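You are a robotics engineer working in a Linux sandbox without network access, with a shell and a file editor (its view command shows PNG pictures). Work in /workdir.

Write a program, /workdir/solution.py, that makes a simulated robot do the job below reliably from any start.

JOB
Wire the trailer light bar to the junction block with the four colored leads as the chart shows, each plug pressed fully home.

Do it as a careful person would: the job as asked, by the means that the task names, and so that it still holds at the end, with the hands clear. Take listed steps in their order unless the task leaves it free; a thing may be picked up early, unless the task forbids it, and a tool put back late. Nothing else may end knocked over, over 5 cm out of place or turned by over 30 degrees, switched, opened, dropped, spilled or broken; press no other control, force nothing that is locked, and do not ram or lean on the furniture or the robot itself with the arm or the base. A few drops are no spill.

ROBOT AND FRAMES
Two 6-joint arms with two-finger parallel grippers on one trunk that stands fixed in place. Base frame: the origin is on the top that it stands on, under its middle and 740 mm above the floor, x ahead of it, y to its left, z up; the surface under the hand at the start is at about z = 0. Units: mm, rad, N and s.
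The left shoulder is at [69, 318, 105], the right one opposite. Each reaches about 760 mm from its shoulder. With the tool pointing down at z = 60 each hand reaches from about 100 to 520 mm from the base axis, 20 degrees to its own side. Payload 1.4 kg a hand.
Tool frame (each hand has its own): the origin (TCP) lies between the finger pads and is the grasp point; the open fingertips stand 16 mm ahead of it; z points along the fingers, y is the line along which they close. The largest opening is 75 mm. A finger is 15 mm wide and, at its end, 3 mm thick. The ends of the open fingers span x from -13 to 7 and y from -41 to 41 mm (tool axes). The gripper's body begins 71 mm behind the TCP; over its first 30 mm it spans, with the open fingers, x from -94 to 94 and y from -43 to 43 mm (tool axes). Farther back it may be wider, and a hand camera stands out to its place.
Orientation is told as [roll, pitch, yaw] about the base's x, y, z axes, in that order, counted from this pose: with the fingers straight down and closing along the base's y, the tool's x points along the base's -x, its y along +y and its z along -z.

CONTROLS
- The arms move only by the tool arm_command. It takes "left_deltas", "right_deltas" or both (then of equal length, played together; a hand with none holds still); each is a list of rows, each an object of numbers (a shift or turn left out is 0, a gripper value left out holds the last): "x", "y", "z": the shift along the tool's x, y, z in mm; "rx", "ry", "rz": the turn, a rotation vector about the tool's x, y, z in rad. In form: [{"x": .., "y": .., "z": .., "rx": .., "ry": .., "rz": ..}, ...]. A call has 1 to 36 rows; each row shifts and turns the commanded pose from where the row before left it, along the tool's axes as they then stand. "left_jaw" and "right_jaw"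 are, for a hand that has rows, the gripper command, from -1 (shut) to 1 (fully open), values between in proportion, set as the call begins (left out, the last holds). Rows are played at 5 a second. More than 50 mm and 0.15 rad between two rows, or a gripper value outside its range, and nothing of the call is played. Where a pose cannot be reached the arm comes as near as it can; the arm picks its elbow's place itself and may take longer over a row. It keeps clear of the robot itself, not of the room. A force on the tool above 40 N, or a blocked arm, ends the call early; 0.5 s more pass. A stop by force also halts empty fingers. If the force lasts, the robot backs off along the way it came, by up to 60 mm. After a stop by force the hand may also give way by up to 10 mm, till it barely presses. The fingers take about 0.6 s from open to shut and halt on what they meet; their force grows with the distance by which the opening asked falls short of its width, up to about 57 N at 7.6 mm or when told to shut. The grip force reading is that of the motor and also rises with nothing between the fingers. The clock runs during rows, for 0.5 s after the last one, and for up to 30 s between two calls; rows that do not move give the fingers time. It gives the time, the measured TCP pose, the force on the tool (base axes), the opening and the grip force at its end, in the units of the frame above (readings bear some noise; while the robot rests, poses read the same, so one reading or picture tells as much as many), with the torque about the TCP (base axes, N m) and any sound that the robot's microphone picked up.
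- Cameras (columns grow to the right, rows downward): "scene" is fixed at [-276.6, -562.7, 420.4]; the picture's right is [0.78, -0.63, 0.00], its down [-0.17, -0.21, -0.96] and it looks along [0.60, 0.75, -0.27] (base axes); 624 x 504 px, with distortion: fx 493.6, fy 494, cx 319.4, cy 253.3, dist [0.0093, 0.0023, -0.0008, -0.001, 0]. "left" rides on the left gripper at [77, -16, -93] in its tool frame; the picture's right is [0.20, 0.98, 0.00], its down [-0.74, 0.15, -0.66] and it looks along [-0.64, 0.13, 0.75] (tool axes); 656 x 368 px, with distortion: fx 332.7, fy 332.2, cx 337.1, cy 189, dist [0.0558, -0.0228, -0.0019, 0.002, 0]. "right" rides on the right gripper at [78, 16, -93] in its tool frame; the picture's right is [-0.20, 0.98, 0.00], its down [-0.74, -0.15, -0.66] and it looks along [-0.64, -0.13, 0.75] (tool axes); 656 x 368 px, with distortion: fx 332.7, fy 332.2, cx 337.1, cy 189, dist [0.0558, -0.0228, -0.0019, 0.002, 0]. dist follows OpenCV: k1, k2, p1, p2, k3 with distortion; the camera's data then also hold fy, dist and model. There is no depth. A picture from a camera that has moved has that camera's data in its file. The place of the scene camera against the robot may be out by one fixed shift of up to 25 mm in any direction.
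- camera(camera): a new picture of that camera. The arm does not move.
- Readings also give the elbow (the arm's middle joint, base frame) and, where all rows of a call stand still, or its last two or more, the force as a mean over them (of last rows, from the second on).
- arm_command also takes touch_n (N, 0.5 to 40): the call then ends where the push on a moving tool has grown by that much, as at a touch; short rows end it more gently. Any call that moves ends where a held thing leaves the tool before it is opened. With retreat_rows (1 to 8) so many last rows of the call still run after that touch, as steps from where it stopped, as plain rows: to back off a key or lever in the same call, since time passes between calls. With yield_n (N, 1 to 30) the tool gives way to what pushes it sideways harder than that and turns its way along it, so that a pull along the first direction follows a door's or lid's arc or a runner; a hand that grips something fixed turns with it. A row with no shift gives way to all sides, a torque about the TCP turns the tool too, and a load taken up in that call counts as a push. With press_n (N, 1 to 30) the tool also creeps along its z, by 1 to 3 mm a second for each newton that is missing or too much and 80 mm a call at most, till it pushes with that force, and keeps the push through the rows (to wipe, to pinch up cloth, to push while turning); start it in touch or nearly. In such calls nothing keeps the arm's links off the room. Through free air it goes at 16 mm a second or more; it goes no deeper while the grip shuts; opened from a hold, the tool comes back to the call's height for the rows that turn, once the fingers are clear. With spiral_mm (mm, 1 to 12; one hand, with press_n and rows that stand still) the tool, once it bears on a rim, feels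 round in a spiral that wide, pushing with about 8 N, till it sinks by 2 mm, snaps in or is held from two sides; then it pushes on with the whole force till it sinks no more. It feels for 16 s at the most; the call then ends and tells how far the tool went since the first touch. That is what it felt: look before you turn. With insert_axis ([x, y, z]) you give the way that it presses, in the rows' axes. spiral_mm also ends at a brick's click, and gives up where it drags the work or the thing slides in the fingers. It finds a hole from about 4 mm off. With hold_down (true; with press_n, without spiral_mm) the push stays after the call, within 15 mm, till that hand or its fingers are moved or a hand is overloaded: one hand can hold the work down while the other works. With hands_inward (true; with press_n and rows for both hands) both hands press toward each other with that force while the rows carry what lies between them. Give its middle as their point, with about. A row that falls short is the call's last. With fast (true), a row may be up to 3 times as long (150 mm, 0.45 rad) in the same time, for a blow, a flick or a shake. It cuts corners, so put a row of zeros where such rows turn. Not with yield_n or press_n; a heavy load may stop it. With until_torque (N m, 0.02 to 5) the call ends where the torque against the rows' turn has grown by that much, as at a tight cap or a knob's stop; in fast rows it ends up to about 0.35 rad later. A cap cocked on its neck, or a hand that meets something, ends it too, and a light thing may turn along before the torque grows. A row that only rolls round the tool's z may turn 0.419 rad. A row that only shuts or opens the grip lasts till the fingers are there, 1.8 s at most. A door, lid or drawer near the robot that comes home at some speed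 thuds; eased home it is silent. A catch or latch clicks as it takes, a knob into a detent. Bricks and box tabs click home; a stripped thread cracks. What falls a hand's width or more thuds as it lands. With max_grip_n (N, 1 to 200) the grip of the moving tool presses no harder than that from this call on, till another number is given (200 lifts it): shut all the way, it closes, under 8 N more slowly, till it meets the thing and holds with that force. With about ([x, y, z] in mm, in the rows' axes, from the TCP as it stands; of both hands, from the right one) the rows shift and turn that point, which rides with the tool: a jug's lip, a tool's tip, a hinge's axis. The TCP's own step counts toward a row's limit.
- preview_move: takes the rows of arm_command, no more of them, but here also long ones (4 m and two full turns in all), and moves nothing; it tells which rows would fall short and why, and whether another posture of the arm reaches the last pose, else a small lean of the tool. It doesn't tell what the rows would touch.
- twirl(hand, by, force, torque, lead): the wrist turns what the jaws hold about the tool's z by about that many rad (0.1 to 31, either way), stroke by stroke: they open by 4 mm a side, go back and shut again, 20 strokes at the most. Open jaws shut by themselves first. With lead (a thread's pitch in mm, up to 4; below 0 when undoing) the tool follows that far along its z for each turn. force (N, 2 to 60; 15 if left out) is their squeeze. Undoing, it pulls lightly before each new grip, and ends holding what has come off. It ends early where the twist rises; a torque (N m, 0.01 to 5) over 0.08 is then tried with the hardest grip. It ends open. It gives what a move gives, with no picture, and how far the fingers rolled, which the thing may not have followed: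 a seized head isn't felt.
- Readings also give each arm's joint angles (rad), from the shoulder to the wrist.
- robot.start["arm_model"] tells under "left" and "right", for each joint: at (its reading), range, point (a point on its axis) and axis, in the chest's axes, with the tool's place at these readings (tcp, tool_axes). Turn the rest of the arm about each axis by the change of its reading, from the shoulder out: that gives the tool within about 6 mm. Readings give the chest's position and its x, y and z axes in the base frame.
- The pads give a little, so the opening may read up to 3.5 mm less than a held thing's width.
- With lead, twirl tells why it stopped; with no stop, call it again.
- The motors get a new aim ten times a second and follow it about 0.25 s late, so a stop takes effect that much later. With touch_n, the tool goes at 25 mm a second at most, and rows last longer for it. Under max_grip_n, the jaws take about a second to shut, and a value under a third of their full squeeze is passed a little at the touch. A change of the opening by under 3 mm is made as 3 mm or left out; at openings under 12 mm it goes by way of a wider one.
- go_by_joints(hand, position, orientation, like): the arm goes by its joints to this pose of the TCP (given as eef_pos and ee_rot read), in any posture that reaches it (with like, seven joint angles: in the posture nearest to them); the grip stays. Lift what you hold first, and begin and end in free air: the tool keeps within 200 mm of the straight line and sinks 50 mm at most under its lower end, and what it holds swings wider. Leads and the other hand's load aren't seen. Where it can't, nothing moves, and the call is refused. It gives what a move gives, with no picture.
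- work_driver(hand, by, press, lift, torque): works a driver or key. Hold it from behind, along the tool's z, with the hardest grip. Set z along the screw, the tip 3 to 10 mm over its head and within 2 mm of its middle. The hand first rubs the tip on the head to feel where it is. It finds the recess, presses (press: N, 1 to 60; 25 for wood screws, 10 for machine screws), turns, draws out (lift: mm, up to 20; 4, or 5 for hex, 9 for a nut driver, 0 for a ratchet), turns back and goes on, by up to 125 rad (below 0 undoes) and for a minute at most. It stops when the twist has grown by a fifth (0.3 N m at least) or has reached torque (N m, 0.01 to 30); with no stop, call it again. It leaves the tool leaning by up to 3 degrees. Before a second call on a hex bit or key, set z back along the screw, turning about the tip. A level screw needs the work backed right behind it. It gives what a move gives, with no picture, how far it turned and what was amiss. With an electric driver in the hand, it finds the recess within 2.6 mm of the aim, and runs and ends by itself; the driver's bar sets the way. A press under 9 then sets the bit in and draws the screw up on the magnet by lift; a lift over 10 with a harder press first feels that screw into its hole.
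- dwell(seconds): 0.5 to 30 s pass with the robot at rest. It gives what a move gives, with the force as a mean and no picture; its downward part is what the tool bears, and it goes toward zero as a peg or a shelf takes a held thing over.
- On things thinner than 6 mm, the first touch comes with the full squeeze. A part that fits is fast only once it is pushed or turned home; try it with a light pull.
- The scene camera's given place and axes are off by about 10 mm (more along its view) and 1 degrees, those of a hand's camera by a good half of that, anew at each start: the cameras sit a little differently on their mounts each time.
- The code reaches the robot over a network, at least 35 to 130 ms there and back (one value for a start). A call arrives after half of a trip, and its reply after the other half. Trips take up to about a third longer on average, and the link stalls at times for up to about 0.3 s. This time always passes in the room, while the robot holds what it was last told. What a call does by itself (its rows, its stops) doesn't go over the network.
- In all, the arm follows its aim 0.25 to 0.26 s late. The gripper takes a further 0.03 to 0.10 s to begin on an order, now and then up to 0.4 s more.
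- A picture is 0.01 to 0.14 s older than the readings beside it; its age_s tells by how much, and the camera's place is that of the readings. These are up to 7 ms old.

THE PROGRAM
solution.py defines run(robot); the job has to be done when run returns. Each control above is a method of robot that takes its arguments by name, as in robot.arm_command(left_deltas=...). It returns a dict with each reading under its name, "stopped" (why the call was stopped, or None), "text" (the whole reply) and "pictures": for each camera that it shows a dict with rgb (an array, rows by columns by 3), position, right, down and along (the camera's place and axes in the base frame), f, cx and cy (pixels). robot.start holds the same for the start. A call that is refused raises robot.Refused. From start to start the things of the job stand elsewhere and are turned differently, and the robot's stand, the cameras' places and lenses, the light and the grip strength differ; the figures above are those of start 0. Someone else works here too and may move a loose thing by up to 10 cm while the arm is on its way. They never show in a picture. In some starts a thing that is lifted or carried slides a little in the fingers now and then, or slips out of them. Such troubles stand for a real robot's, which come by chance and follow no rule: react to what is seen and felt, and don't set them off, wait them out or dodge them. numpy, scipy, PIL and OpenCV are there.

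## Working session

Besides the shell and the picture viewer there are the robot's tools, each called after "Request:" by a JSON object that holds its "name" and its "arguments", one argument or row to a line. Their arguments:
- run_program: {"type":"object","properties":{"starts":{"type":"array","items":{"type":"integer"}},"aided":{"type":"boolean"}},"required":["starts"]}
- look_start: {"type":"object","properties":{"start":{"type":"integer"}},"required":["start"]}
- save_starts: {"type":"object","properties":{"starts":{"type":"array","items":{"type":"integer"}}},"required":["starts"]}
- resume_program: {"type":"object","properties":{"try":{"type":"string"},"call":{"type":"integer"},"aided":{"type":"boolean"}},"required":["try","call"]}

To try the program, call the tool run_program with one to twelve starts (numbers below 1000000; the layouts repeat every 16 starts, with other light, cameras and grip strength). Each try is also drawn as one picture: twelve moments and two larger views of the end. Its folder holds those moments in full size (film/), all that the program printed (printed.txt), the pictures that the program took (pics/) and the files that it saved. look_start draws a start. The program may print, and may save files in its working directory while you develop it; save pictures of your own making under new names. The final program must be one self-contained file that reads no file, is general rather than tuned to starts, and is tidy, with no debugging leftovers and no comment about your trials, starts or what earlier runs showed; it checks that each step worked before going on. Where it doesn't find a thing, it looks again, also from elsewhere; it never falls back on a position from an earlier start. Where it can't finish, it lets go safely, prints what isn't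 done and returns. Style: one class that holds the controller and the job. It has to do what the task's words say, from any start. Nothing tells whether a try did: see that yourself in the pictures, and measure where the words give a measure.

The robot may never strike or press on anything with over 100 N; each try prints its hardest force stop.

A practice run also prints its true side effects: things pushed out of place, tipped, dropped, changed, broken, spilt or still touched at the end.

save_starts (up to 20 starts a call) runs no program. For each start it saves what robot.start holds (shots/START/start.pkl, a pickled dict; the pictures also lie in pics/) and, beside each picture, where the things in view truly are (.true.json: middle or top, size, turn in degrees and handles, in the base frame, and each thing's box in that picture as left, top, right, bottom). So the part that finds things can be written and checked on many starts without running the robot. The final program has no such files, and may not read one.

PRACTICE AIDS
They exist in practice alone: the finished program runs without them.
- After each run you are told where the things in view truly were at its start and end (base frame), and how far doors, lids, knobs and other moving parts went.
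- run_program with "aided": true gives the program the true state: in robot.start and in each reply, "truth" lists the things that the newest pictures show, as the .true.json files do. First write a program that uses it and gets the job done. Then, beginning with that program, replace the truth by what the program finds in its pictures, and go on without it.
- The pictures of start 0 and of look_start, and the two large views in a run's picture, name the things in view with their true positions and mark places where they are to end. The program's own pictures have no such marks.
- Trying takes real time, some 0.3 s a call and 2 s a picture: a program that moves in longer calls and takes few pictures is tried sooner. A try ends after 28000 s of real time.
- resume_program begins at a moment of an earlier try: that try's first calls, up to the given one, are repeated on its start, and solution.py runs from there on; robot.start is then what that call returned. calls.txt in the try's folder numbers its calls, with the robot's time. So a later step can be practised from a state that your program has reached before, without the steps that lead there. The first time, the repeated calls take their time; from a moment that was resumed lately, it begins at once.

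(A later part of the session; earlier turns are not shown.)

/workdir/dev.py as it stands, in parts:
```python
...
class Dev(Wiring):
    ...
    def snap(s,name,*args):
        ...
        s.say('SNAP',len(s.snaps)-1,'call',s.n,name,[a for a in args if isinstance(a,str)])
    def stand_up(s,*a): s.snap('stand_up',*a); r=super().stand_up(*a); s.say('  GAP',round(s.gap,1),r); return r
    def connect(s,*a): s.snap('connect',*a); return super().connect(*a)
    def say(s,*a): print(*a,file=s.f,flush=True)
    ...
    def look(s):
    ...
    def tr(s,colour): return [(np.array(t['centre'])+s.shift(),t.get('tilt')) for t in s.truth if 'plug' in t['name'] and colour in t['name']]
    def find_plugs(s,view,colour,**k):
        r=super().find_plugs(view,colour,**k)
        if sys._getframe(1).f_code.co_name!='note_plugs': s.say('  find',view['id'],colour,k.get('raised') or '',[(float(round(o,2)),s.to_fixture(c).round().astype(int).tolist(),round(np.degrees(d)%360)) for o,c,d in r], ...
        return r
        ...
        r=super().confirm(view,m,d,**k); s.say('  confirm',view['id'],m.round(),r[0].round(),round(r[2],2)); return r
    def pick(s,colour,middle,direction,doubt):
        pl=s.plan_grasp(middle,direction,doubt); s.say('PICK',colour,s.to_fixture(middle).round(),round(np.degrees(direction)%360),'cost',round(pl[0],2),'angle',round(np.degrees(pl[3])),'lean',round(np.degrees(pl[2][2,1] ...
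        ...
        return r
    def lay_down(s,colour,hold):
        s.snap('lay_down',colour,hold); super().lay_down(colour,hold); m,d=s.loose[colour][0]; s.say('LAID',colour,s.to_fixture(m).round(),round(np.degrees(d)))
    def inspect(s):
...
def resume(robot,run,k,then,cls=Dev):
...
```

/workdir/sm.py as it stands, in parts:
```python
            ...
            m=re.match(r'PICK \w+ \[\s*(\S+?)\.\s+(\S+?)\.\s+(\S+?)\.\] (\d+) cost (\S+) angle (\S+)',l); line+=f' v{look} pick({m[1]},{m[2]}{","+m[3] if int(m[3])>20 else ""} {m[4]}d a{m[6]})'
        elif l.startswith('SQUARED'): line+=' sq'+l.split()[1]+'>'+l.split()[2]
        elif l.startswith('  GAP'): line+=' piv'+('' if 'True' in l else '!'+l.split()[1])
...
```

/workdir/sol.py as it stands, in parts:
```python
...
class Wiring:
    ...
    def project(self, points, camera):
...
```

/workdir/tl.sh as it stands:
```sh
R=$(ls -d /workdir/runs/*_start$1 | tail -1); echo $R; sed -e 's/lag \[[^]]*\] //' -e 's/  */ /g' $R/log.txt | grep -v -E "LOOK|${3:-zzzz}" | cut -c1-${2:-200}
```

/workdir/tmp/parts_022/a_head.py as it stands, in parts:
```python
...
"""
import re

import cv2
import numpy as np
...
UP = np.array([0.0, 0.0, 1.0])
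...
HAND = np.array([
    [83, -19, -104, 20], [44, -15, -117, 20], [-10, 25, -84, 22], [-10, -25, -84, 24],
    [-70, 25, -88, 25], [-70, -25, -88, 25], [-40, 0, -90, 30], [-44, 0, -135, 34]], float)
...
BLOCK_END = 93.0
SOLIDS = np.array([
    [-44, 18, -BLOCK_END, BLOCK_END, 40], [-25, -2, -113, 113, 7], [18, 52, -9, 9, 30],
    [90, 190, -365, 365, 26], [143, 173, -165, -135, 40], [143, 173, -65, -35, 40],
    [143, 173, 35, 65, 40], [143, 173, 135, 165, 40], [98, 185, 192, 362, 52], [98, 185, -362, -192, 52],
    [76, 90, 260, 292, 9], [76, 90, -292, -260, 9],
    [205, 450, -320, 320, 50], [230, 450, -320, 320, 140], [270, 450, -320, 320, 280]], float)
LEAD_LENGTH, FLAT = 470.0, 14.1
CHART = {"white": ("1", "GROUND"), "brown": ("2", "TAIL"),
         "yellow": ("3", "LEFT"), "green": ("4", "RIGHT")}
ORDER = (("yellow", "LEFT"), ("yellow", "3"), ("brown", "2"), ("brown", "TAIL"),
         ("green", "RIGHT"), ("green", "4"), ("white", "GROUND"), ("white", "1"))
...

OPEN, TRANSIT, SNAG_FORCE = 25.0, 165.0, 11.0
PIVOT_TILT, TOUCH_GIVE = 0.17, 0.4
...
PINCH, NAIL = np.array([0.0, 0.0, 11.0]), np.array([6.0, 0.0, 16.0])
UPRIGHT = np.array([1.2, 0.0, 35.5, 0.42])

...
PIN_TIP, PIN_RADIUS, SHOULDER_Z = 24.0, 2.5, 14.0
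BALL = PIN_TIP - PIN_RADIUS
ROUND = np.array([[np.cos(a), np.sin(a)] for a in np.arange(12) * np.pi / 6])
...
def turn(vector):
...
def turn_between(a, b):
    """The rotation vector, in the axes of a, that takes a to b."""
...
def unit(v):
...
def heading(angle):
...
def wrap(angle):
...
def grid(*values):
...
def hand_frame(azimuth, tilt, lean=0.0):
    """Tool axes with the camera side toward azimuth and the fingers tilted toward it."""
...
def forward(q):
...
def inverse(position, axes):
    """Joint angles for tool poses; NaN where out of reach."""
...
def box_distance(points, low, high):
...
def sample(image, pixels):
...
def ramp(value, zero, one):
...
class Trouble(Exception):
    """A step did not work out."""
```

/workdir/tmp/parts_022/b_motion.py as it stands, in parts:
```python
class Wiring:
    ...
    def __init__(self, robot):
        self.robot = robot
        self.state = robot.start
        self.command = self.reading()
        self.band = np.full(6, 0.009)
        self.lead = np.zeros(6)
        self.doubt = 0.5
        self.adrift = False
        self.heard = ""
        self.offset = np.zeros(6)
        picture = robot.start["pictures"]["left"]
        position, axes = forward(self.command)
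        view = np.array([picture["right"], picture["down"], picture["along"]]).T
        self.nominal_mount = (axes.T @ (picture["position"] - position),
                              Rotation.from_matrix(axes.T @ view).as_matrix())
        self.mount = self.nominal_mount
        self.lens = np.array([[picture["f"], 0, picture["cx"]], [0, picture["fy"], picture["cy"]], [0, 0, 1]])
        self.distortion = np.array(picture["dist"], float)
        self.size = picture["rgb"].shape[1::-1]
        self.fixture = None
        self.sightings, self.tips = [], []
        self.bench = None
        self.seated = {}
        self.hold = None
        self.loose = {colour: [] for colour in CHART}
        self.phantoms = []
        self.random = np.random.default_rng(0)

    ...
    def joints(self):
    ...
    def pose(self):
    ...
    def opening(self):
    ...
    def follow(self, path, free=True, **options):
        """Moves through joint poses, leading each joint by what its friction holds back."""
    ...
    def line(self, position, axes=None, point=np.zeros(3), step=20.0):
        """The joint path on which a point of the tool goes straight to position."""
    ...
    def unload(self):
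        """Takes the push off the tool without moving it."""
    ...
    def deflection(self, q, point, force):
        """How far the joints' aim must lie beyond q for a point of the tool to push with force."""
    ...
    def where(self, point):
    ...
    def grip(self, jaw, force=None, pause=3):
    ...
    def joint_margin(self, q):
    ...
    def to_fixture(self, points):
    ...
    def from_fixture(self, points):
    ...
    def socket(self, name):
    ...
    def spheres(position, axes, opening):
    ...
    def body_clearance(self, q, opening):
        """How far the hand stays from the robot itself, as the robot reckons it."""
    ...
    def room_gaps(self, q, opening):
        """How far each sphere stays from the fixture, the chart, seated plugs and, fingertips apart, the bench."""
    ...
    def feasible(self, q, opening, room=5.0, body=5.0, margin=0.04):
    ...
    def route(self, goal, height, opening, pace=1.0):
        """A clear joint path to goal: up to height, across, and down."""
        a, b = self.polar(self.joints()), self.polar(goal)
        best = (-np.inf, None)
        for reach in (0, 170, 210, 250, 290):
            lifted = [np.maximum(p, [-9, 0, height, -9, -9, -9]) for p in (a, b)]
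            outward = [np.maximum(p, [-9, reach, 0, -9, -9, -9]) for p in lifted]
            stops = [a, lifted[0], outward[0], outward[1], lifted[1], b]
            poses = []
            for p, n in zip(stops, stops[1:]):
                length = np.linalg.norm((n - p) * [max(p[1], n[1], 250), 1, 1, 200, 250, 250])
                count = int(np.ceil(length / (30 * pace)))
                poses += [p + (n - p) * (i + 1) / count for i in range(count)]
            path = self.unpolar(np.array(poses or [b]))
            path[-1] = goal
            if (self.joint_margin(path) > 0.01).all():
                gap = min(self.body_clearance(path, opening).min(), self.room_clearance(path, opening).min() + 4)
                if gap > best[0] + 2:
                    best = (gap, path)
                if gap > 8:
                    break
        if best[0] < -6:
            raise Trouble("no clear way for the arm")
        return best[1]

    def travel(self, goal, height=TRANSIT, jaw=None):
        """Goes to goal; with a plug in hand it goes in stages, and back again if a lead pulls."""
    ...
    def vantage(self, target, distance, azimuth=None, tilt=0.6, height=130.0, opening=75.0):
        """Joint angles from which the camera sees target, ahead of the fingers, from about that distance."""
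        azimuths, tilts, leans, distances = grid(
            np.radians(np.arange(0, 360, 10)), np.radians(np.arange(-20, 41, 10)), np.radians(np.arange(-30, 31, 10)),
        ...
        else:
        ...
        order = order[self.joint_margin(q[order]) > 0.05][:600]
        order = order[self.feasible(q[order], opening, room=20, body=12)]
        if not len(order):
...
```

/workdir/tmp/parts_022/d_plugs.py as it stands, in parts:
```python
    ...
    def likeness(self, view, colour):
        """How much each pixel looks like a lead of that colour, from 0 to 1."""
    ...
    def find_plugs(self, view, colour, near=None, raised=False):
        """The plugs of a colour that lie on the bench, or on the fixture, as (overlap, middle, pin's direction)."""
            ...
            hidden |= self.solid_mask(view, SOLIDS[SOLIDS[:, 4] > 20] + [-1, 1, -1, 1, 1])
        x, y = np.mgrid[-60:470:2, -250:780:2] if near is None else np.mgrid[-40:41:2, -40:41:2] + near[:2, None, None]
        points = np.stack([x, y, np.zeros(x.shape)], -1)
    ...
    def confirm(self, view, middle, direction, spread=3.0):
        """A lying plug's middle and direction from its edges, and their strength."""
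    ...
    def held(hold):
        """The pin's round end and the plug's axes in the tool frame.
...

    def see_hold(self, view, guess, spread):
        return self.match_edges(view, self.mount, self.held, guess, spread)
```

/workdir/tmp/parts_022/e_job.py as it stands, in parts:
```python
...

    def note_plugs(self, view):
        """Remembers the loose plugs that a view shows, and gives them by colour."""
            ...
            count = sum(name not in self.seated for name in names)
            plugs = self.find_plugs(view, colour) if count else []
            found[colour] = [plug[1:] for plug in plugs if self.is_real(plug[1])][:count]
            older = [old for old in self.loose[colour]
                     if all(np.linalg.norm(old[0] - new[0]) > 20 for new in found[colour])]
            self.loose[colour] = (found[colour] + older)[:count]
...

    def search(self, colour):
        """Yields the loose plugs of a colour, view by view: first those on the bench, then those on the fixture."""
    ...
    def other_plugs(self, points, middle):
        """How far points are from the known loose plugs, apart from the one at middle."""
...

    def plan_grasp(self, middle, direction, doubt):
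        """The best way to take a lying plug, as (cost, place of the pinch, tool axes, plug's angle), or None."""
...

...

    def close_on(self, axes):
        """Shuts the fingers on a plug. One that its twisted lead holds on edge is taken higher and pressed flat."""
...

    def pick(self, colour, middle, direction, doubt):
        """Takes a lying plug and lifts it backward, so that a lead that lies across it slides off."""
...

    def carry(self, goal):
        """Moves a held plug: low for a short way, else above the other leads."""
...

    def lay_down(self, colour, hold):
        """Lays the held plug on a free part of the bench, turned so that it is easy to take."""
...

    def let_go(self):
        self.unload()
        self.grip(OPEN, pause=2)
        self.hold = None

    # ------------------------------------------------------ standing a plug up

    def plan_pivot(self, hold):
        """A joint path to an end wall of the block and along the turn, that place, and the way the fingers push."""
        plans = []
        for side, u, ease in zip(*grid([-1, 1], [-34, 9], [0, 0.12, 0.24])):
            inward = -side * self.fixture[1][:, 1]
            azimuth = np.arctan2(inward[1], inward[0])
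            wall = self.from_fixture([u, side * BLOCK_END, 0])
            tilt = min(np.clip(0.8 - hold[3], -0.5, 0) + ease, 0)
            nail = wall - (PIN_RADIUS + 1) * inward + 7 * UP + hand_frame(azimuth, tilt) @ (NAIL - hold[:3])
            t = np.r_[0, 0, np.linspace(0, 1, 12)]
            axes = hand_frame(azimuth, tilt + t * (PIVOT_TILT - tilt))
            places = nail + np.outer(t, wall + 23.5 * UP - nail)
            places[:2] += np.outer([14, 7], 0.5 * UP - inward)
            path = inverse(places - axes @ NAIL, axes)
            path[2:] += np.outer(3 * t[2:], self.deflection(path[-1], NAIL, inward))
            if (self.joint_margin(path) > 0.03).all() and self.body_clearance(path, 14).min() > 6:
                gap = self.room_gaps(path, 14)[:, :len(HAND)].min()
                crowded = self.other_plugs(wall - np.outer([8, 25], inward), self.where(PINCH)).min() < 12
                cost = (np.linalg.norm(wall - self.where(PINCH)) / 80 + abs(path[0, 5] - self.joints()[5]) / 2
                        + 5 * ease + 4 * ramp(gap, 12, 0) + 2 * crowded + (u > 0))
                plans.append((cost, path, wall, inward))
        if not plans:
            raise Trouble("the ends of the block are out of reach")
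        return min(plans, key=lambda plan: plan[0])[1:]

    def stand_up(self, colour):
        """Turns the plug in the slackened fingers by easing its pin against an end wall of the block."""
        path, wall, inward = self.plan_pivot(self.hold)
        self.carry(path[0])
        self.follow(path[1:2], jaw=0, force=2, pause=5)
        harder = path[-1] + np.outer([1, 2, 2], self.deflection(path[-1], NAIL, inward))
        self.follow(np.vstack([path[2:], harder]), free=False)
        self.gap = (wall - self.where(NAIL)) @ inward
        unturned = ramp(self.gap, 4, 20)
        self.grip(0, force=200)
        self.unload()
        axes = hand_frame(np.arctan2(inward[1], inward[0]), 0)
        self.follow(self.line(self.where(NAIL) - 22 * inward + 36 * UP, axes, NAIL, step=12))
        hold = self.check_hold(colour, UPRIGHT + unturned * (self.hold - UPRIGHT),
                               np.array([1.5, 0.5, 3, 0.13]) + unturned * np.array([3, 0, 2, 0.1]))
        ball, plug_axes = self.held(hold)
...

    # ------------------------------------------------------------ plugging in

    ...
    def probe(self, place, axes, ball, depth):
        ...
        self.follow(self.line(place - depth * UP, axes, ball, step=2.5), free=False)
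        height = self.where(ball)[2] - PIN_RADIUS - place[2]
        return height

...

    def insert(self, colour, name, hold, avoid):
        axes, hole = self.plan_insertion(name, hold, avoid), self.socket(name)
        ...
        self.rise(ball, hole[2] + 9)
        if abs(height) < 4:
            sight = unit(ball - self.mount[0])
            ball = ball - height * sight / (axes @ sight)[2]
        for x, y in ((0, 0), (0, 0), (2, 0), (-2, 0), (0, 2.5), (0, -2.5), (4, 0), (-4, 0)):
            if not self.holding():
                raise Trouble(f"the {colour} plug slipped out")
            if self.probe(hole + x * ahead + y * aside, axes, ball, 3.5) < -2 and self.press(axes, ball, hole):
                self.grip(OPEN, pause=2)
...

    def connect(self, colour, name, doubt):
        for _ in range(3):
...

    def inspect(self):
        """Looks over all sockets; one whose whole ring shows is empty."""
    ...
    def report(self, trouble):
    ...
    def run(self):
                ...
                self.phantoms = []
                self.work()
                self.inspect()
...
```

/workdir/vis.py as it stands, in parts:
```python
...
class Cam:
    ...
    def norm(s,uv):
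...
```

```bash
cd /workdir; python - <<'E'
import re
def sub(path,a,b,cnt=1):
    s=open(path).read(); assert s.count(a)>=1,(path,a); open(path,'w').write(s.replace(a,b) if cnt==0 else s.replace(a,b,cnt))
def block(path,start,end,new):
    s=open(path).read(); i=s.index(start); j=s.index(end,i) if end else len(s); open(path,'w').write(s[:i]+new+s[j:])
H,M,P,J='parts/a_head.py','parts/b_motion.py','parts/d_plugs.py','parts/e_job.py'
sub(H,"OPEN, TRANSIT, SNAG_FORCE = 25.0, 165.0, 11.0","OPEN, WIDE, TRANSIT, SNAG_FORCE = 25.0, 40.0, 165.0, 11.0")
sub(H,"UPRIGHT = np.array([1.2, 0.0, 35.5, 0.42])","""UPRIGHT = np.array([1.2, 0.0, 36.0, 0.35])
# Ways to take a lying plug, by the hand's quarter turns from the pin's direction: cost, opening, tilts, leans, shifts.
BY_SIDES = (OPEN, (0.5, 0.35, 0.2, 0, -0.25), (0, 0.15, -0.15, 0.3, -0.3), (0, 3, -3))
BY_ENDS = (WIDE, (0, 0.2, -0.15, -0.3), (0, 0.12, -0.12), (0, 4, -4, 7, -7))
GRASPS = ((0.0, *BY_SIDES), (4.0, *BY_ENDS), (3.5, *BY_SIDES), (4.0, *BY_ENDS))""")
sub(H,"BALL = PIN_TIP - PIN_RADIUS","BALL, HEEL = PIN_TIP - PIN_RADIUS, 34.0")
sub(H,"import re\n","import re\nfrom types import SimpleNamespace\n")
sub(M,"        self.phantoms = []\n","        self.quarter = 0\n        self.phantoms, self.tried = [], []\n")
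block(M,"        for reach in (0, 170, 210, 250, 290):","            poses = []","""        for reach, swing in [(reach, None) for reach in (0, 170, 210, 250, 290)] + [(0, 0), (0, 1), (210, 0), (210, 1)]:
            lifted = [np.maximum(p, [-9, 0, height, -9, -9, -9]) for p in (a, b)]
            outward = [np.maximum(p, [-9, reach, 0, -9, -9, -9]) for p in lifted]
            if swing is not None:
                outward = [np.r_[lifted[swing][0], p[1:]] for p in outward]
            stops = [a, lifted[0], outward[0], outward[1], lifted[1], b]
""")
sub(M,"room=20, body=12)]","room=20, body=20)]")
sub(P,"np.mgrid[-60:470:2, -250:780:2]","np.mgrid[20:470:2, -250:780:2]")
sub(P,"""    def see_hold(self""","""    def held_colour(self, view, hold):
        ball, axes = self.held(hold)
        y, z = grid([-3, 0, 3], [0, 4, 8, 11])
        pixels = self.project(ball + np.c_[np.full(len(y), 7), y, z - BALL] @ axes.T, self.mount)
        return max(CHART, key=lambda c: 0.45 if c == "white" else sample(self.likeness(view, c), pixels).mean())

    def see_hold(self""")
sub(J,"np.linalg.norm(old[0] - new[0]) > 20","np.linalg.norm(old[0] - new[0]) > 12")
block(J,"    def plan_grasp(","    def close_on(",'''    def plan_grasp(self, middle, direction, quarter):
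        """The best way to take a lying plug with the hand turned by quarter turns from its pin, or None."""
        base, jaw, *choices = GRASPS[quarter]
        swings, tilts, leans, shifts = grid([0, 0.2, -0.2, 0.4, -0.4], *choices)
        axes = hand_frame(direction + quarter * np.pi / 2 + swings, tilts, leans)
        place = middle + np.outer(shifts, heading(direction + np.pi / 2))
        corners = np.array([[x, y * (jaw / 2 - 4), 16] for x in (6, -7) for y in (-1, 1)]) - PINCH
        place[:, 2] = middle[2] - (2 if quarter % 2 else 7) - (axes @ corners.T)[:, 2].min(1)
        if quarter == 0:
            place -= np.outer(6.5 - 3 * tilts, heading(direction))
        doubt = sum(way == quarter and np.linalg.norm(spot - middle) < 15 for spot, way in self.tried)
        cost = base + (2 * (0.5 - tilts) if quarter == 0 else abs(tilts)) + doubt * (2.5 + 3 * abs(tilts))
        cost += 2 * abs(swings) + 2 * abs(leans) + 0.08 * abs(shifts)
        good = (tilts >= 0) | (quarter > 0)
        for rise in (50, 20, 2):
            q = inverse(place + rise * UP - axes @ PINCH, axes)
            good[good] = self.feasible(q[good], jaw, room=0.5, body=4, margin=0.03)
        if not good.any():
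            return None
        centres, radii = self.spheres(*forward(q[good]), jaw)
        gaps = self.room_gaps(q[good], jaw) + 99 * (middle[2] > 20) * (radii <= 3.5)
        gaps = np.minimum(gaps, self.other_plugs(centres, middle) - radii)
        cost = cost[good] + 6 * ramp(gaps / (2.5 + 0.3 * radii), 1, -0.4).max(1)
        k = np.flatnonzero(good)[cost.argmin()]
        return SimpleNamespace(cost=cost.min(), middle=middle, direction=direction, quarter=quarter, jaw=jaw,
                               place=place[k], axes=axes[k], tilt=tilts[k])

    def best_grasp(self, middle, direction, favoured=None):
        grasps = [self.plan_grasp(middle, direction, quarter) for quarter in range(4)]
        return min(filter(None, grasps), key=lambda grasp: grasp.cost - (grasp.quarter == favoured), default=None)

    def choose(self, colour):
        """The grasp to make next. Of two plugs, the one farther out goes first, as it would be pushed farther still."""
        for plugs in self.search(colour):
            grasps = list(filter(None, (self.best_grasp(*plug) for plug in plugs)))
            if grasps:
                return min(grasps, key=lambda grasp: grasp.cost - 0.04 * abs(self.to_fixture(grasp.middle)[0] + 20))
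        return None

    def approach(self, colour, grasp):
        """Comes down over a lying plug, looking at it twice on the way; gives the grasp as it then stands."""
        for rise in (50, 22):
            turning = np.linalg.norm(turn_between(self.pose()[1], grasp.axes)) > 0.6
            self.travel(inverse(grasp.place + rise * UP - grasp.axes @ PINCH, grasp.axes),
                        TRANSIT if rise == 50 or turning else 0, grasp.jaw)
            view, middle, direction = self.look(), grasp.middle, grasp.direction
            raised = middle[2] > 20
            if rise == 50 and not raised:
                self.note_plugs(view, middle)
            plugs = self.find_plugs(view, colour, near=middle, raised=raised)
            plugs = [plug[1:] for plug in plugs if np.linalg.norm(plug[1] - middle) < 20]
            if plugs:
                middle, direction = min(plugs, key=lambda plug: np.linalg.norm(plug[0] - grasp.middle))
            else:
                *seen, strength = self.confirm(view, middle, direction)
                if strength > (0.43 if raised else 0.33):
                    middle, direction = seen
                elif rise == 50:
                    self.phantoms.append(middle)
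                    raise Trouble(f"the {colour} plug is not where it was")
            quarter = grasp.quarter
            grasp = self.best_grasp(middle, direction, quarter) if rise == 50 else self.plan_grasp(middle, direction, quarter)
            if grasp is None:
                self.tried.append((middle, quarter))
                raise Trouble(f"the {colour} plug is out of reach")
        return grasp

''')
block(J,"    def pick(","    def carry(",'''    def pick(self, colour, grasp):
        """Takes a lying plug and lifts it backward, so that a lead that lies across it slides off."""
        grasp = self.approach(colour, grasp)
        place, axes, by_ends = grasp.place, grasp.axes, grasp.quarter % 2
        self.tried.append((grasp.middle, grasp.quarter))
        self.follow(self.line(place + 15 * UP, axes, PINCH))
        self.follow(self.line(place - (0.5 if by_ends else 2.5) * UP, axes, PINCH, step=6), free=False)
        if self.where(PINCH)[2] > place[2] + 4 and not by_ends:
            self.push(place, axes, PINCH, 7, rows=3)
        if self.where(PINCH)[2] > place[2] + (7.5 if by_ends else 5.5):
            raise Trouble(f"the hand did not get down to the {colour} plug")
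        if by_ends:
            self.grip(0, force=14, pause=6)
        else:
            self.close_on(axes)
        if not self.holding():
            raise Trouble(f"the {colour} plug was missed")
        self.loose[colour] = [plug for plug in self.loose[colour] if np.linalg.norm(plug[0] - grasp.middle) > 12]
        centre, angle = (PINCH + (grasp.middle - place) @ axes) * [1, 0, 1], np.pi / 2 - grasp.tilt
        self.hold = np.r_[centre + BALL * np.array([np.sin(angle), 0, np.cos(angle)]), angle]
        self.quarter = grasp.quarter
        backs = place + 35 * UP - np.outer([25, 12, 0], heading(grasp.direction))
        free = self.feasible(inverse(backs - axes @ PINCH, axes), self.opening(), room=6, body=4, margin=0.03)
        self.follow(self.line(backs[free.argmax() if free.any() else -1], axes, PINCH, step=12))

    def holding(self):
        return 11 < self.opening() < 32

    def check_hold(self, colour, guess, spread, view=None):
        if not self.holding():
            raise Trouble(f"the {colour} plug slipped out")
        view = view or self.look()
        hold, strength = self.see_hold(view, guess, spread)
        if strength < 0.36 or self.opening() > FLAT + 0.4:
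            raise Trouble(f"the {colour} plug does not sit well in the fingers")
        self.hold = hold
        if self.held_colour(view, hold) != colour:
            raise Trouble(f"the plug in the fingers is not {colour}")
        return hold

''')
block(J,"    def lay_down(","    def let_go(",'''    def lay_down(self, colour):
        """Lays the held plug on a free part of the bench, turned so that it is easy to take."""
        ball, plug_axes = self.held(self.hold)
        pinch, twist, jaw = ball - BALL * plug_axes[:, 2], self.quarter * np.pi / 2, GRASPS[self.quarter][1]
        here, side = self.where(pinch), self.pose()[1][:, 1]
        pointing = np.arctan2(side[1], side[0]) + np.pi / 2 - twist
        u, v, directions = grid(np.arange(-160, 61, 20), np.arange(-340, 341, 20), np.radians(np.arange(0, 360, 20)))
        places = self.from_fixture(np.c_[u, v, np.full(len(u), 9)])
        good = np.min([box_distance(np.c_[u, v], box[[0, 2]], box[[1, 3]]) for box in SOLIDS], 0) > 38
        good &= self.other_plugs(places, here) > 30
        for name in CHART[colour]:
            if name in self.seated:
                good &= np.linalg.norm(places - self.socket(name), axis=1) < 330
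        axes = hand_frame(directions + twist, np.clip(np.pi / 2 - self.hold[3], -0.4, 0.5))
        for frames, back in ((hand_frame(directions, 0.35), 0), (axes, 0), (axes, 40)):
            q = inverse(places + back * (0.6 * UP - heading(directions)) - frames @ pinch, frames)
            good[good] = self.feasible(q[good], jaw, room=3, body=15, margin=0.05 if frames is axes else 0.25)
        if not good.any():
            raise Trouble("there is no place to lay the plug")
        swing = wrap(directions - pointing)
        miss = places - here - (40 + 40 * abs(swing))[:, None] * heading(directions - swing / 2)
        cost = np.linalg.norm(miss, axis=1) + 30 * abs(swing)
        for spot, _ in self.tried:
            cost += 40 * ramp(np.linalg.norm(places - spot, axis=1), 60, 20)
        k = np.flatnonzero(good)[cost[good].argmin()]
        self.carry(q[k])
        self.follow(self.line(places[k] + 8 * max(0, 1 - self.hold[3]) * UP, axes[k], pinch, step=10), free=False)
        self.let_go()
        self.loose[colour].insert(0, (places[k], directions[k]))

''')
sub(J,"""        self.grip(OPEN, pause=2)
        self.hold = None

    # ---""","""        self.grip(max(OPEN, min(self.opening() + 12, WIDE)), pause=2)
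        self.hold = None

    # ---""")
block(J,"    def plan_pivot(","    # ------------------------------------------------------------ plugging in",'''    def plan_pivot(self, hold):
        """A joint path to an end wall of the block and round the pin, that place, and the way the fingers push.

        The pin creeps up the wall on the way, so that its friction helps the plug to turn.
        """
        ball, plug_axes = self.held(hold)
        heel, t = ball - HEEL * plug_axes[:, 2], np.r_[0, 0, np.linspace(0, 1, 12)]
        plans = []
        for side, u, ease in zip(*grid([-1, 1], [-34, 9], [0, 0.12, 0.24])):
            inward = -side * self.fixture[1][:, 1]
            wall = self.from_fixture([u, side * BLOCK_END, 0])
            tilt = min(np.clip(0.8 - hold[3], -0.5, 0) + ease, 0)
            axes = hand_frame(np.arctan2(inward[1], inward[0]), tilt + t * (PIVOT_TILT - tilt))
            last = np.arcsin(np.clip((axes[-1] @ (NAIL - heel) @ inward - PIN_RADIUS) / HEEL, 0, 0.8))
            slants = (1 - t) * (hold[3] + tilt) + t * last
            places = (wall - np.outer(PIN_RADIUS + HEEL * np.sin(slants), inward) + axes @ (NAIL - heel)
                      + np.outer(5 + 6.5 * ramp(t, 0, 0.6) + HEEL * np.cos(slants), UP))
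            places[:2] += np.outer([15, 7], 0.5 * UP - inward)
            places[:, 2] = np.minimum(places[:, 2], wall[2] + 35)
            path = inverse(places - axes @ NAIL, axes)
            if (self.joint_margin(path) > 0.03).all() and self.body_clearance(path, 14).min() > 6:
                gap = self.room_gaps(path, 14)[:, :len(HAND)].min()
                crowded = self.other_plugs(wall - np.outer([8, 25], inward), self.where(PINCH)).min() < 12
                cost = (np.linalg.norm(wall - self.where(PINCH)) / 30 + abs(path[0, 5] - self.joints()[5]) / 2
                        + 6 * max(slants[0] - 0.8, 0) + ease + 8 * ramp(gap, 9, -4) + 2 * crowded + (u > 0))
                plans.append((cost, path, wall, inward))
        if not plans:
            raise Trouble("the ends of the block are out of reach")
        return min(plans, key=lambda plan: plan[0])[1:]

    def stand_up(self, colour):
        """Turns the plug in the slackened fingers by easing its pin against an end wall of the block."""
        path, wall, inward = self.plan_pivot(self.hold)
        self.carry(path[0])
        self.follow(path[1:2], jaw=0, force=1, pause=5)
        axes = forward(path[-1])[1]
        push = self.deflection(path[-1], NAIL, inward)
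        low = inverse(wall + 24 * UP - axes @ NAIL, axes) + self.deflection(path[-1], NAIL, 2.5 * inward - 5 * UP)
        self.follow(np.vstack([path[2:] + np.outer(3 * ramp(np.arange(12), 0, 2), push), path[-1] + 4 * push,
                               np.linspace(path[-1] + 4 * push, low, 5)]), free=False)
        unturned = ramp((wall - self.where(NAIL)) @ inward, 5, 20)
        self.grip(0, force=200)
        self.unload()
        axes = hand_frame(np.arctan2(inward[1], inward[0]), 0)
        self.follow(self.line(self.where(NAIL) - 22 * inward + 36 * UP, axes, NAIL, step=12))
        hold = self.check_hold(colour, UPRIGHT + unturned * (self.hold - UPRIGHT),
                               np.array([1.5, 0.5, 3, 0.13]) + unturned * np.array([3, 0, 2, 0.1]))
        ball, plug_axes = self.held(hold)
        return hold[3] < 0.62 and (ball - NAIL) @ plug_axes[:, 2] > BALL - SHOULDER_Z + 1.5

''')
sub(J,"""        height = self.where(ball)[2] - PIN_RADIUS - place[2]
        return height""","""        return self.where(ball)[2] - PIN_RADIUS - place[2]""")
sub(J,"""        if abs(height) < 4:
            sight = unit(ball - self.mount[0])
            ball = ball - height * sight / (axes @ sight)[2]
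""","""        if abs(height) > 4:
            self.rise(ball, hole[2] + 38)
            return False
        sight = unit(ball - self.mount[0])
        ball = ball - height * sight / (axes @ sight)[2]
""")
sub(J,"axes, ball, 3.5) < -2 and","axes, ball, 5.5) < -2 and")
block(J,"    def connect(","    def inspect(",'''    def connect(self, colour, name, grasp):
        """One go at a connection. A plug that can't be taken the right way is only moved to a better place."""
        self.pick(colour, grasp)
        if self.quarter != 0:
            self.lay_down(colour)
            return
        ball, plug_axes = self.held(self.check_hold(colour, self.hold + [0, 0, 1, 0], [3.5, 0.5, 1.5, 0.07]))
        if (ball - HEEL * plug_axes[:, 2])[0] < -14:
            raise Trouble(f"the {colour} plug is held too near its pin")
        if not any(self.stand_up(colour) for _ in range(2)):
            raise Trouble(f"the {colour} plug did not stand up")
        avoid = []
        if not any(self.insert(colour, name, self.hold, avoid) for _ in range(2)):
            raise Trouble(f"the {colour} plug did not go into socket {name}")

    def recover(self, colour):
        """Frees the hand after a setback, laying down what it holds."""
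        try:
            if self.hold is not None and self.holding():
                self.lay_down(colour)
                return
        except Trouble:
            pass
        self.let_go()

    def work(self):
        for colour, name in ORDER:
            self.phantoms, self.tried = [], []
            for _ in range(8):
                grasp = name not in self.seated and self.choose(colour)
                if not grasp:
                    break
                try:
                    self.connect(colour, name, grasp)
                except Trouble as trouble:
                    self.report(trouble)
                    self.recover(colour)

''')
sub(J,"                self.phantoms = []\n                self.work()","                self.work()")
sub(J,'''    def note_plugs(self, view):''','''    def note_plugs(self, view, near=None):''')
sub(J,"self.find_plugs(view, colour) if count","self.find_plugs(view, colour, near) if count")
D='dev.py'
sub(D,"s.say('  GAP',round(s.gap,1),r)","s.say('  GAP',0,r)")
sub(D,"    def connect(s,*a): s.snap('connect',*a); return super().connect(*a)","""    def choose(s,colour):
        s.snap('connect',colour,next(n for c,n in ORDER if c==colour and n not in s.seated)); r=super().choose(colour)
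        if r is None: s.say('TROUBLE none found')
        return r
    def plan_pivot(s,hold):
        r=super().plan_pivot(hold); s.say('  PIVOT',s.to_fixture(r[1]).round(),'slant',round(np.degrees(hold[3]+np.arcsin(forward(r[0][0])[1][2,0])))); return r""")
block(D,"    def pick(s,","    def insert(s",'''    def pick(s,colour,g):
        s.say('PICK',colour,s.to_fixture(g.middle).round(),round(np.degrees(g.direction)%360),'cost',round(g.cost,2),'angle',round(90-np.degrees(g.tilt)),'lean',round(np.degrees(g.axes[2,1]))); return super().pick(colour,g)
    def approach(s,colour,g):
        g=super().approach(colour,g); s.say('GRASP q',g.quarter,'cost',round(g.cost,1),'tilt',g.tilt,'lean',round(g.axes[2,1],2),'off',(g.place-g.middle).round(1)); return g
''')
sub(D,"def find_plugs(s,view,colour,**k):\n        r=super().find_plugs(view,colour,**k)","def find_plugs(s,view,colour,*a,**k):\n        r=super().find_plugs(view,colour,*a,**k)")
sub(D,"def lay_down(s,colour,hold):\n        s.snap('lay_down',colour,hold); super().lay_down(colour,hold)","def lay_down(s,colour):\n        s.snap('lay_down',colour); super().lay_down(colour)")
sub('sm.py',"        elif l.startswith('SQUARED')","        elif l.startswith('GRASP') and l.split()[2]!='0': line+=' q'+l.split()[2]\n        elif l.startswith('SQUARED')")
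E
sh build.sh; cat > solution.py <<'E'
import sys; sys.path.insert(0,'/workdir')
from dev import *
def go(w,colour,name,*a):
    import sol; sol.ORDER=((colour,name),); w.work()
def run(robot): resume(robot,'022_start20',3,go)
E
python -c "
from sol import *
a=hand_frame(0.3,0.2); print(np.arctan2(a[1,1],a[0,1])+np.pi/2, a[:,0])"
```

```text
0.2999999999999996 [0.93629336 0.28962948 0.19866933]
```

Request:
{"name": "resume_program", "arguments": {
  "try": "022_start20",
  "call": 49,
  "aided": true
}}

```text
start 20: the program ran to its end; ended at 215 s after 48 calls; force stops 0; side effects: none; picture: runs/028_start20/film.png
truly, at the start (base frame, mm): white lamp lead middle [166.0, 38.0, 3.0]; white bullet plug middle [141.0, 168.0, 7.0], turned 164.0 degrees; white bullet plug middle [183.0, 169.0, 7.0], turned 33.0 degrees; brown lamp lead middle [249.0, 545.0, 3.0]; brown bullet plug middle [173.0, 441.0, 7.0], turned 173.0 degrees; brown bullet plug middle [207.0, 416.0, 7.0], turned 135.0 degrees; yellow lamp lead middle [309.0, 556.0, 4.0]; yellow bullet plug middle [292.0, 423.0, 7.0], turned -1.0 degrees; yellow bullet plug middle [335.0, 427.0, 7.0], turned 5.0 degrees; green lamp lead middle [313.0, -14.0, 3.0]; green bullet plug middle [290.0, 113.0, 7.0], turned 121.0 degrees; green bullet plug middle [332.0, 119.0, 7.0], turned 70.0 degrees
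truly, at the end (base frame, mm): white lamp lead middle [166.0, 38.0, 3.0]; white bullet plug middle [141.0, 168.0, 7.0], turned 164.0 degrees; white bullet plug middle [183.0, 169.0, 7.0], turned 33.0 degrees; brown lamp lead middle [248.0, 546.0, 3.0]; brown bullet plug middle [173.0, 441.0, 7.0], turned 167.0 degrees; brown bullet plug middle [207.0, 416.0, 7.0], turned 119.0 degrees; yellow lamp lead middle [385.0, 523.0, 87.0]; yellow bullet plug middle [416.0, 420.0, 54.0], turned -115.0 degrees; yellow bullet plug middle [340.0, 423.0, 11.0], turned -9.0 degrees; green lamp lead middle [313.0, -14.0, 3.0]; green bullet plug middle [290.0, 113.0, 7.0], turned 121.0 degrees; green bullet plug middle [332.0, 119.0, 7.0], turned 70.0 degrees; light bar chart middle [573.0, 323.0, 133.0], turned -92.0 degrees
```

```bash
cd /workdir; sh tl.sh 20 170 "travel|probe|rise"
```

```text
/workdir/runs/028_start20
SNAP 0 call 49 connect ['yellow', '3']
PICK yellow [ 81. 155. 7.] 263 cost 7.02 angle 107 lean -7
 find 1 yellow [] truth [([156, 151, 54], 1), ([80, 153, 11], 77)]
 confirm 1 [337. 427. 10.] [342. 427. 10.] 0.6
TROUBLE the yellow plug is out of reach
 . 1 unload<let_go t 101.7 p [327.1 428. 76.7] F [-2.8, -0.4, -0.1] o 40.1 0.0 
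 . 1 grip<let_go t 102.9 p [326.9 428.4 76.7] F [-0.7, -1.3, -0.9] o 40.1 0.0 
SNAP 1 call 55 connect ['yellow', '3']
PICK yellow [ 82. 154. 7.] 262 cost 11.19 angle 107 lean -7
 find 3 yellow [] truth [([156, 151, 54], 1), ([80, 153, 11], 77)]
 confirm 3 [338. 426. 10.] [342. 427. 10.] 0.6
TROUBLE the yellow plug is out of reach
 . 1 unload<let_go t 117.8 p [327.4 428.1 76.7] F [-0.8, 0.5, 0.7] o 40.1 0.0 
 . 1 grip<let_go t 119.0 p [327.4 428.1 76.7] F [-1.1, -0.6, -0.1] o 40.1 0.1 
SNAP 2 call 61 connect ['yellow', '3']
PICK yellow [ 82. 154. 7.] 262 cost 14.53 angle 107 lean -7
 find 5 yellow [] truth [([156, 151, 54], 1), ([80, 153, 11], 77)]
 confirm 5 [338. 425. 10.] [342. 428. 10.] 0.6
TROUBLE the yellow plug is out of reach
 . 1 unload<let_go t 134.0 p [328.2 425.2 77. ] F [-0.4, -1.4, -0.5] o 40.1 0.0 
 . 1 grip<let_go t 135.2 p [328.2 425.2 77. ] F [0.5, -0.6, -0.9] o 40.1 0.1 
SNAP 3 call 67 connect ['yellow', '3']
PICK yellow [ 82. 154. 7.] 262 cost 17.87 angle 107 lean -7
 find 7 yellow [(0.95, [87, 157, 7], 258)] truth [([156, 151, 54], 1), ([80, 153, 11], 77)]
TROUBLE the yellow plug is out of reach
 . 1 unload<let_go t 149.9 p [327.3 428.3 77. ] F [-1.6, -1.3, -1.5] o 40.1 0.1 
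 . 1 grip<let_go t 151.2 p [327.4 428.3 77. ] F [-1.3, -0.7, -0.8] o 40.1 0.0 
SNAP 4 call 73 connect ['yellow', '3']
PICK yellow [ 82. 154. 7.] 262 cost 21.4 angle 107 lean -7
 find 9 yellow [(0.95, [87, 157, 7], 258)] truth [([156, 151, 54], 1), ([80, 153, 11], 77)]
TROUBLE the yellow plug is out of reach
 . 1 unload<let_go t 165.9 p [327.3 427.1 77.3] F [-0.9, -1.3, -1.4] o 40.1 0.0 
 . 1 grip<let_go t 167.1 p [327.3 427.2 77.3] F [-1.4, 0.1, -0.6] o 40.1 0.2 
SNAP 5 call 79 connect ['yellow', '3']
PICK yellow [ 82. 154. 7.] 262 cost 24.39 angle 107 lean -7
 find 11 yellow [(0.95, [87, 155, 7], 258)] truth [([156, 151, 54], 1), ([80, 153, 11], 77)]
TROUBLE the yellow plug is out of reach
 . 1 unload<let_go t 181.9 p [329.7 427.3 77.1] F [-2.0, -1.9, -1.7] o 40.1 0.1 
 . 1 grip<let_go t 183.1 p [329.8 427.3 77.2] F [-1.6, -1.1, -0.5] o 40.1 0.0 
SNAP 6 call 85 connect ['yellow', '3']
PICK yellow [ 82. 154. 7.] 262 cost 28.0 angle 107 lean -7
 find 13 yellow [(0.94, [87, 156, 7], 258)] truth [([156, 151, 54], 1), ([80, 153, 11], 77)]
TROUBLE the yellow plug is out of reach
 . 1 unload<let_go t 198.3 p [327.4 427.9 76.6] F [-1.0, -0.8, -0.5] o 40.1 0.0 
 . 1 grip<let_go t 199.5 p [327.4 427.9 76.6] F [-0.1, -1.0, -1.4] o 40.1 0.1 
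SNAP 7 call 91 connect ['yellow', '3']
PICK yellow [ 82. 154. 7.] 262 cost 31.57 angle 107 lean -7
 find 15 yellow [(0.95, [88, 157, 7], 258)] truth [([156, 151, 54], 1), ([80, 153, 11], 77)]
TROUBLE the yellow plug is out of reach
 . 1 unload<let_go t 214.2 p [326.3 427. 77.1] F [1.8, 0.2, 0.6] o 40.1 0.1 
 . 1 grip<let_go t 215.4 p [326.3 427. 77.1] F [0.5, 0.7, 0.7] o 40.1 0.0 
real time 109 calls 67 band [ 5.963 8.529 10.342 5.845 9.035 6.809]
```

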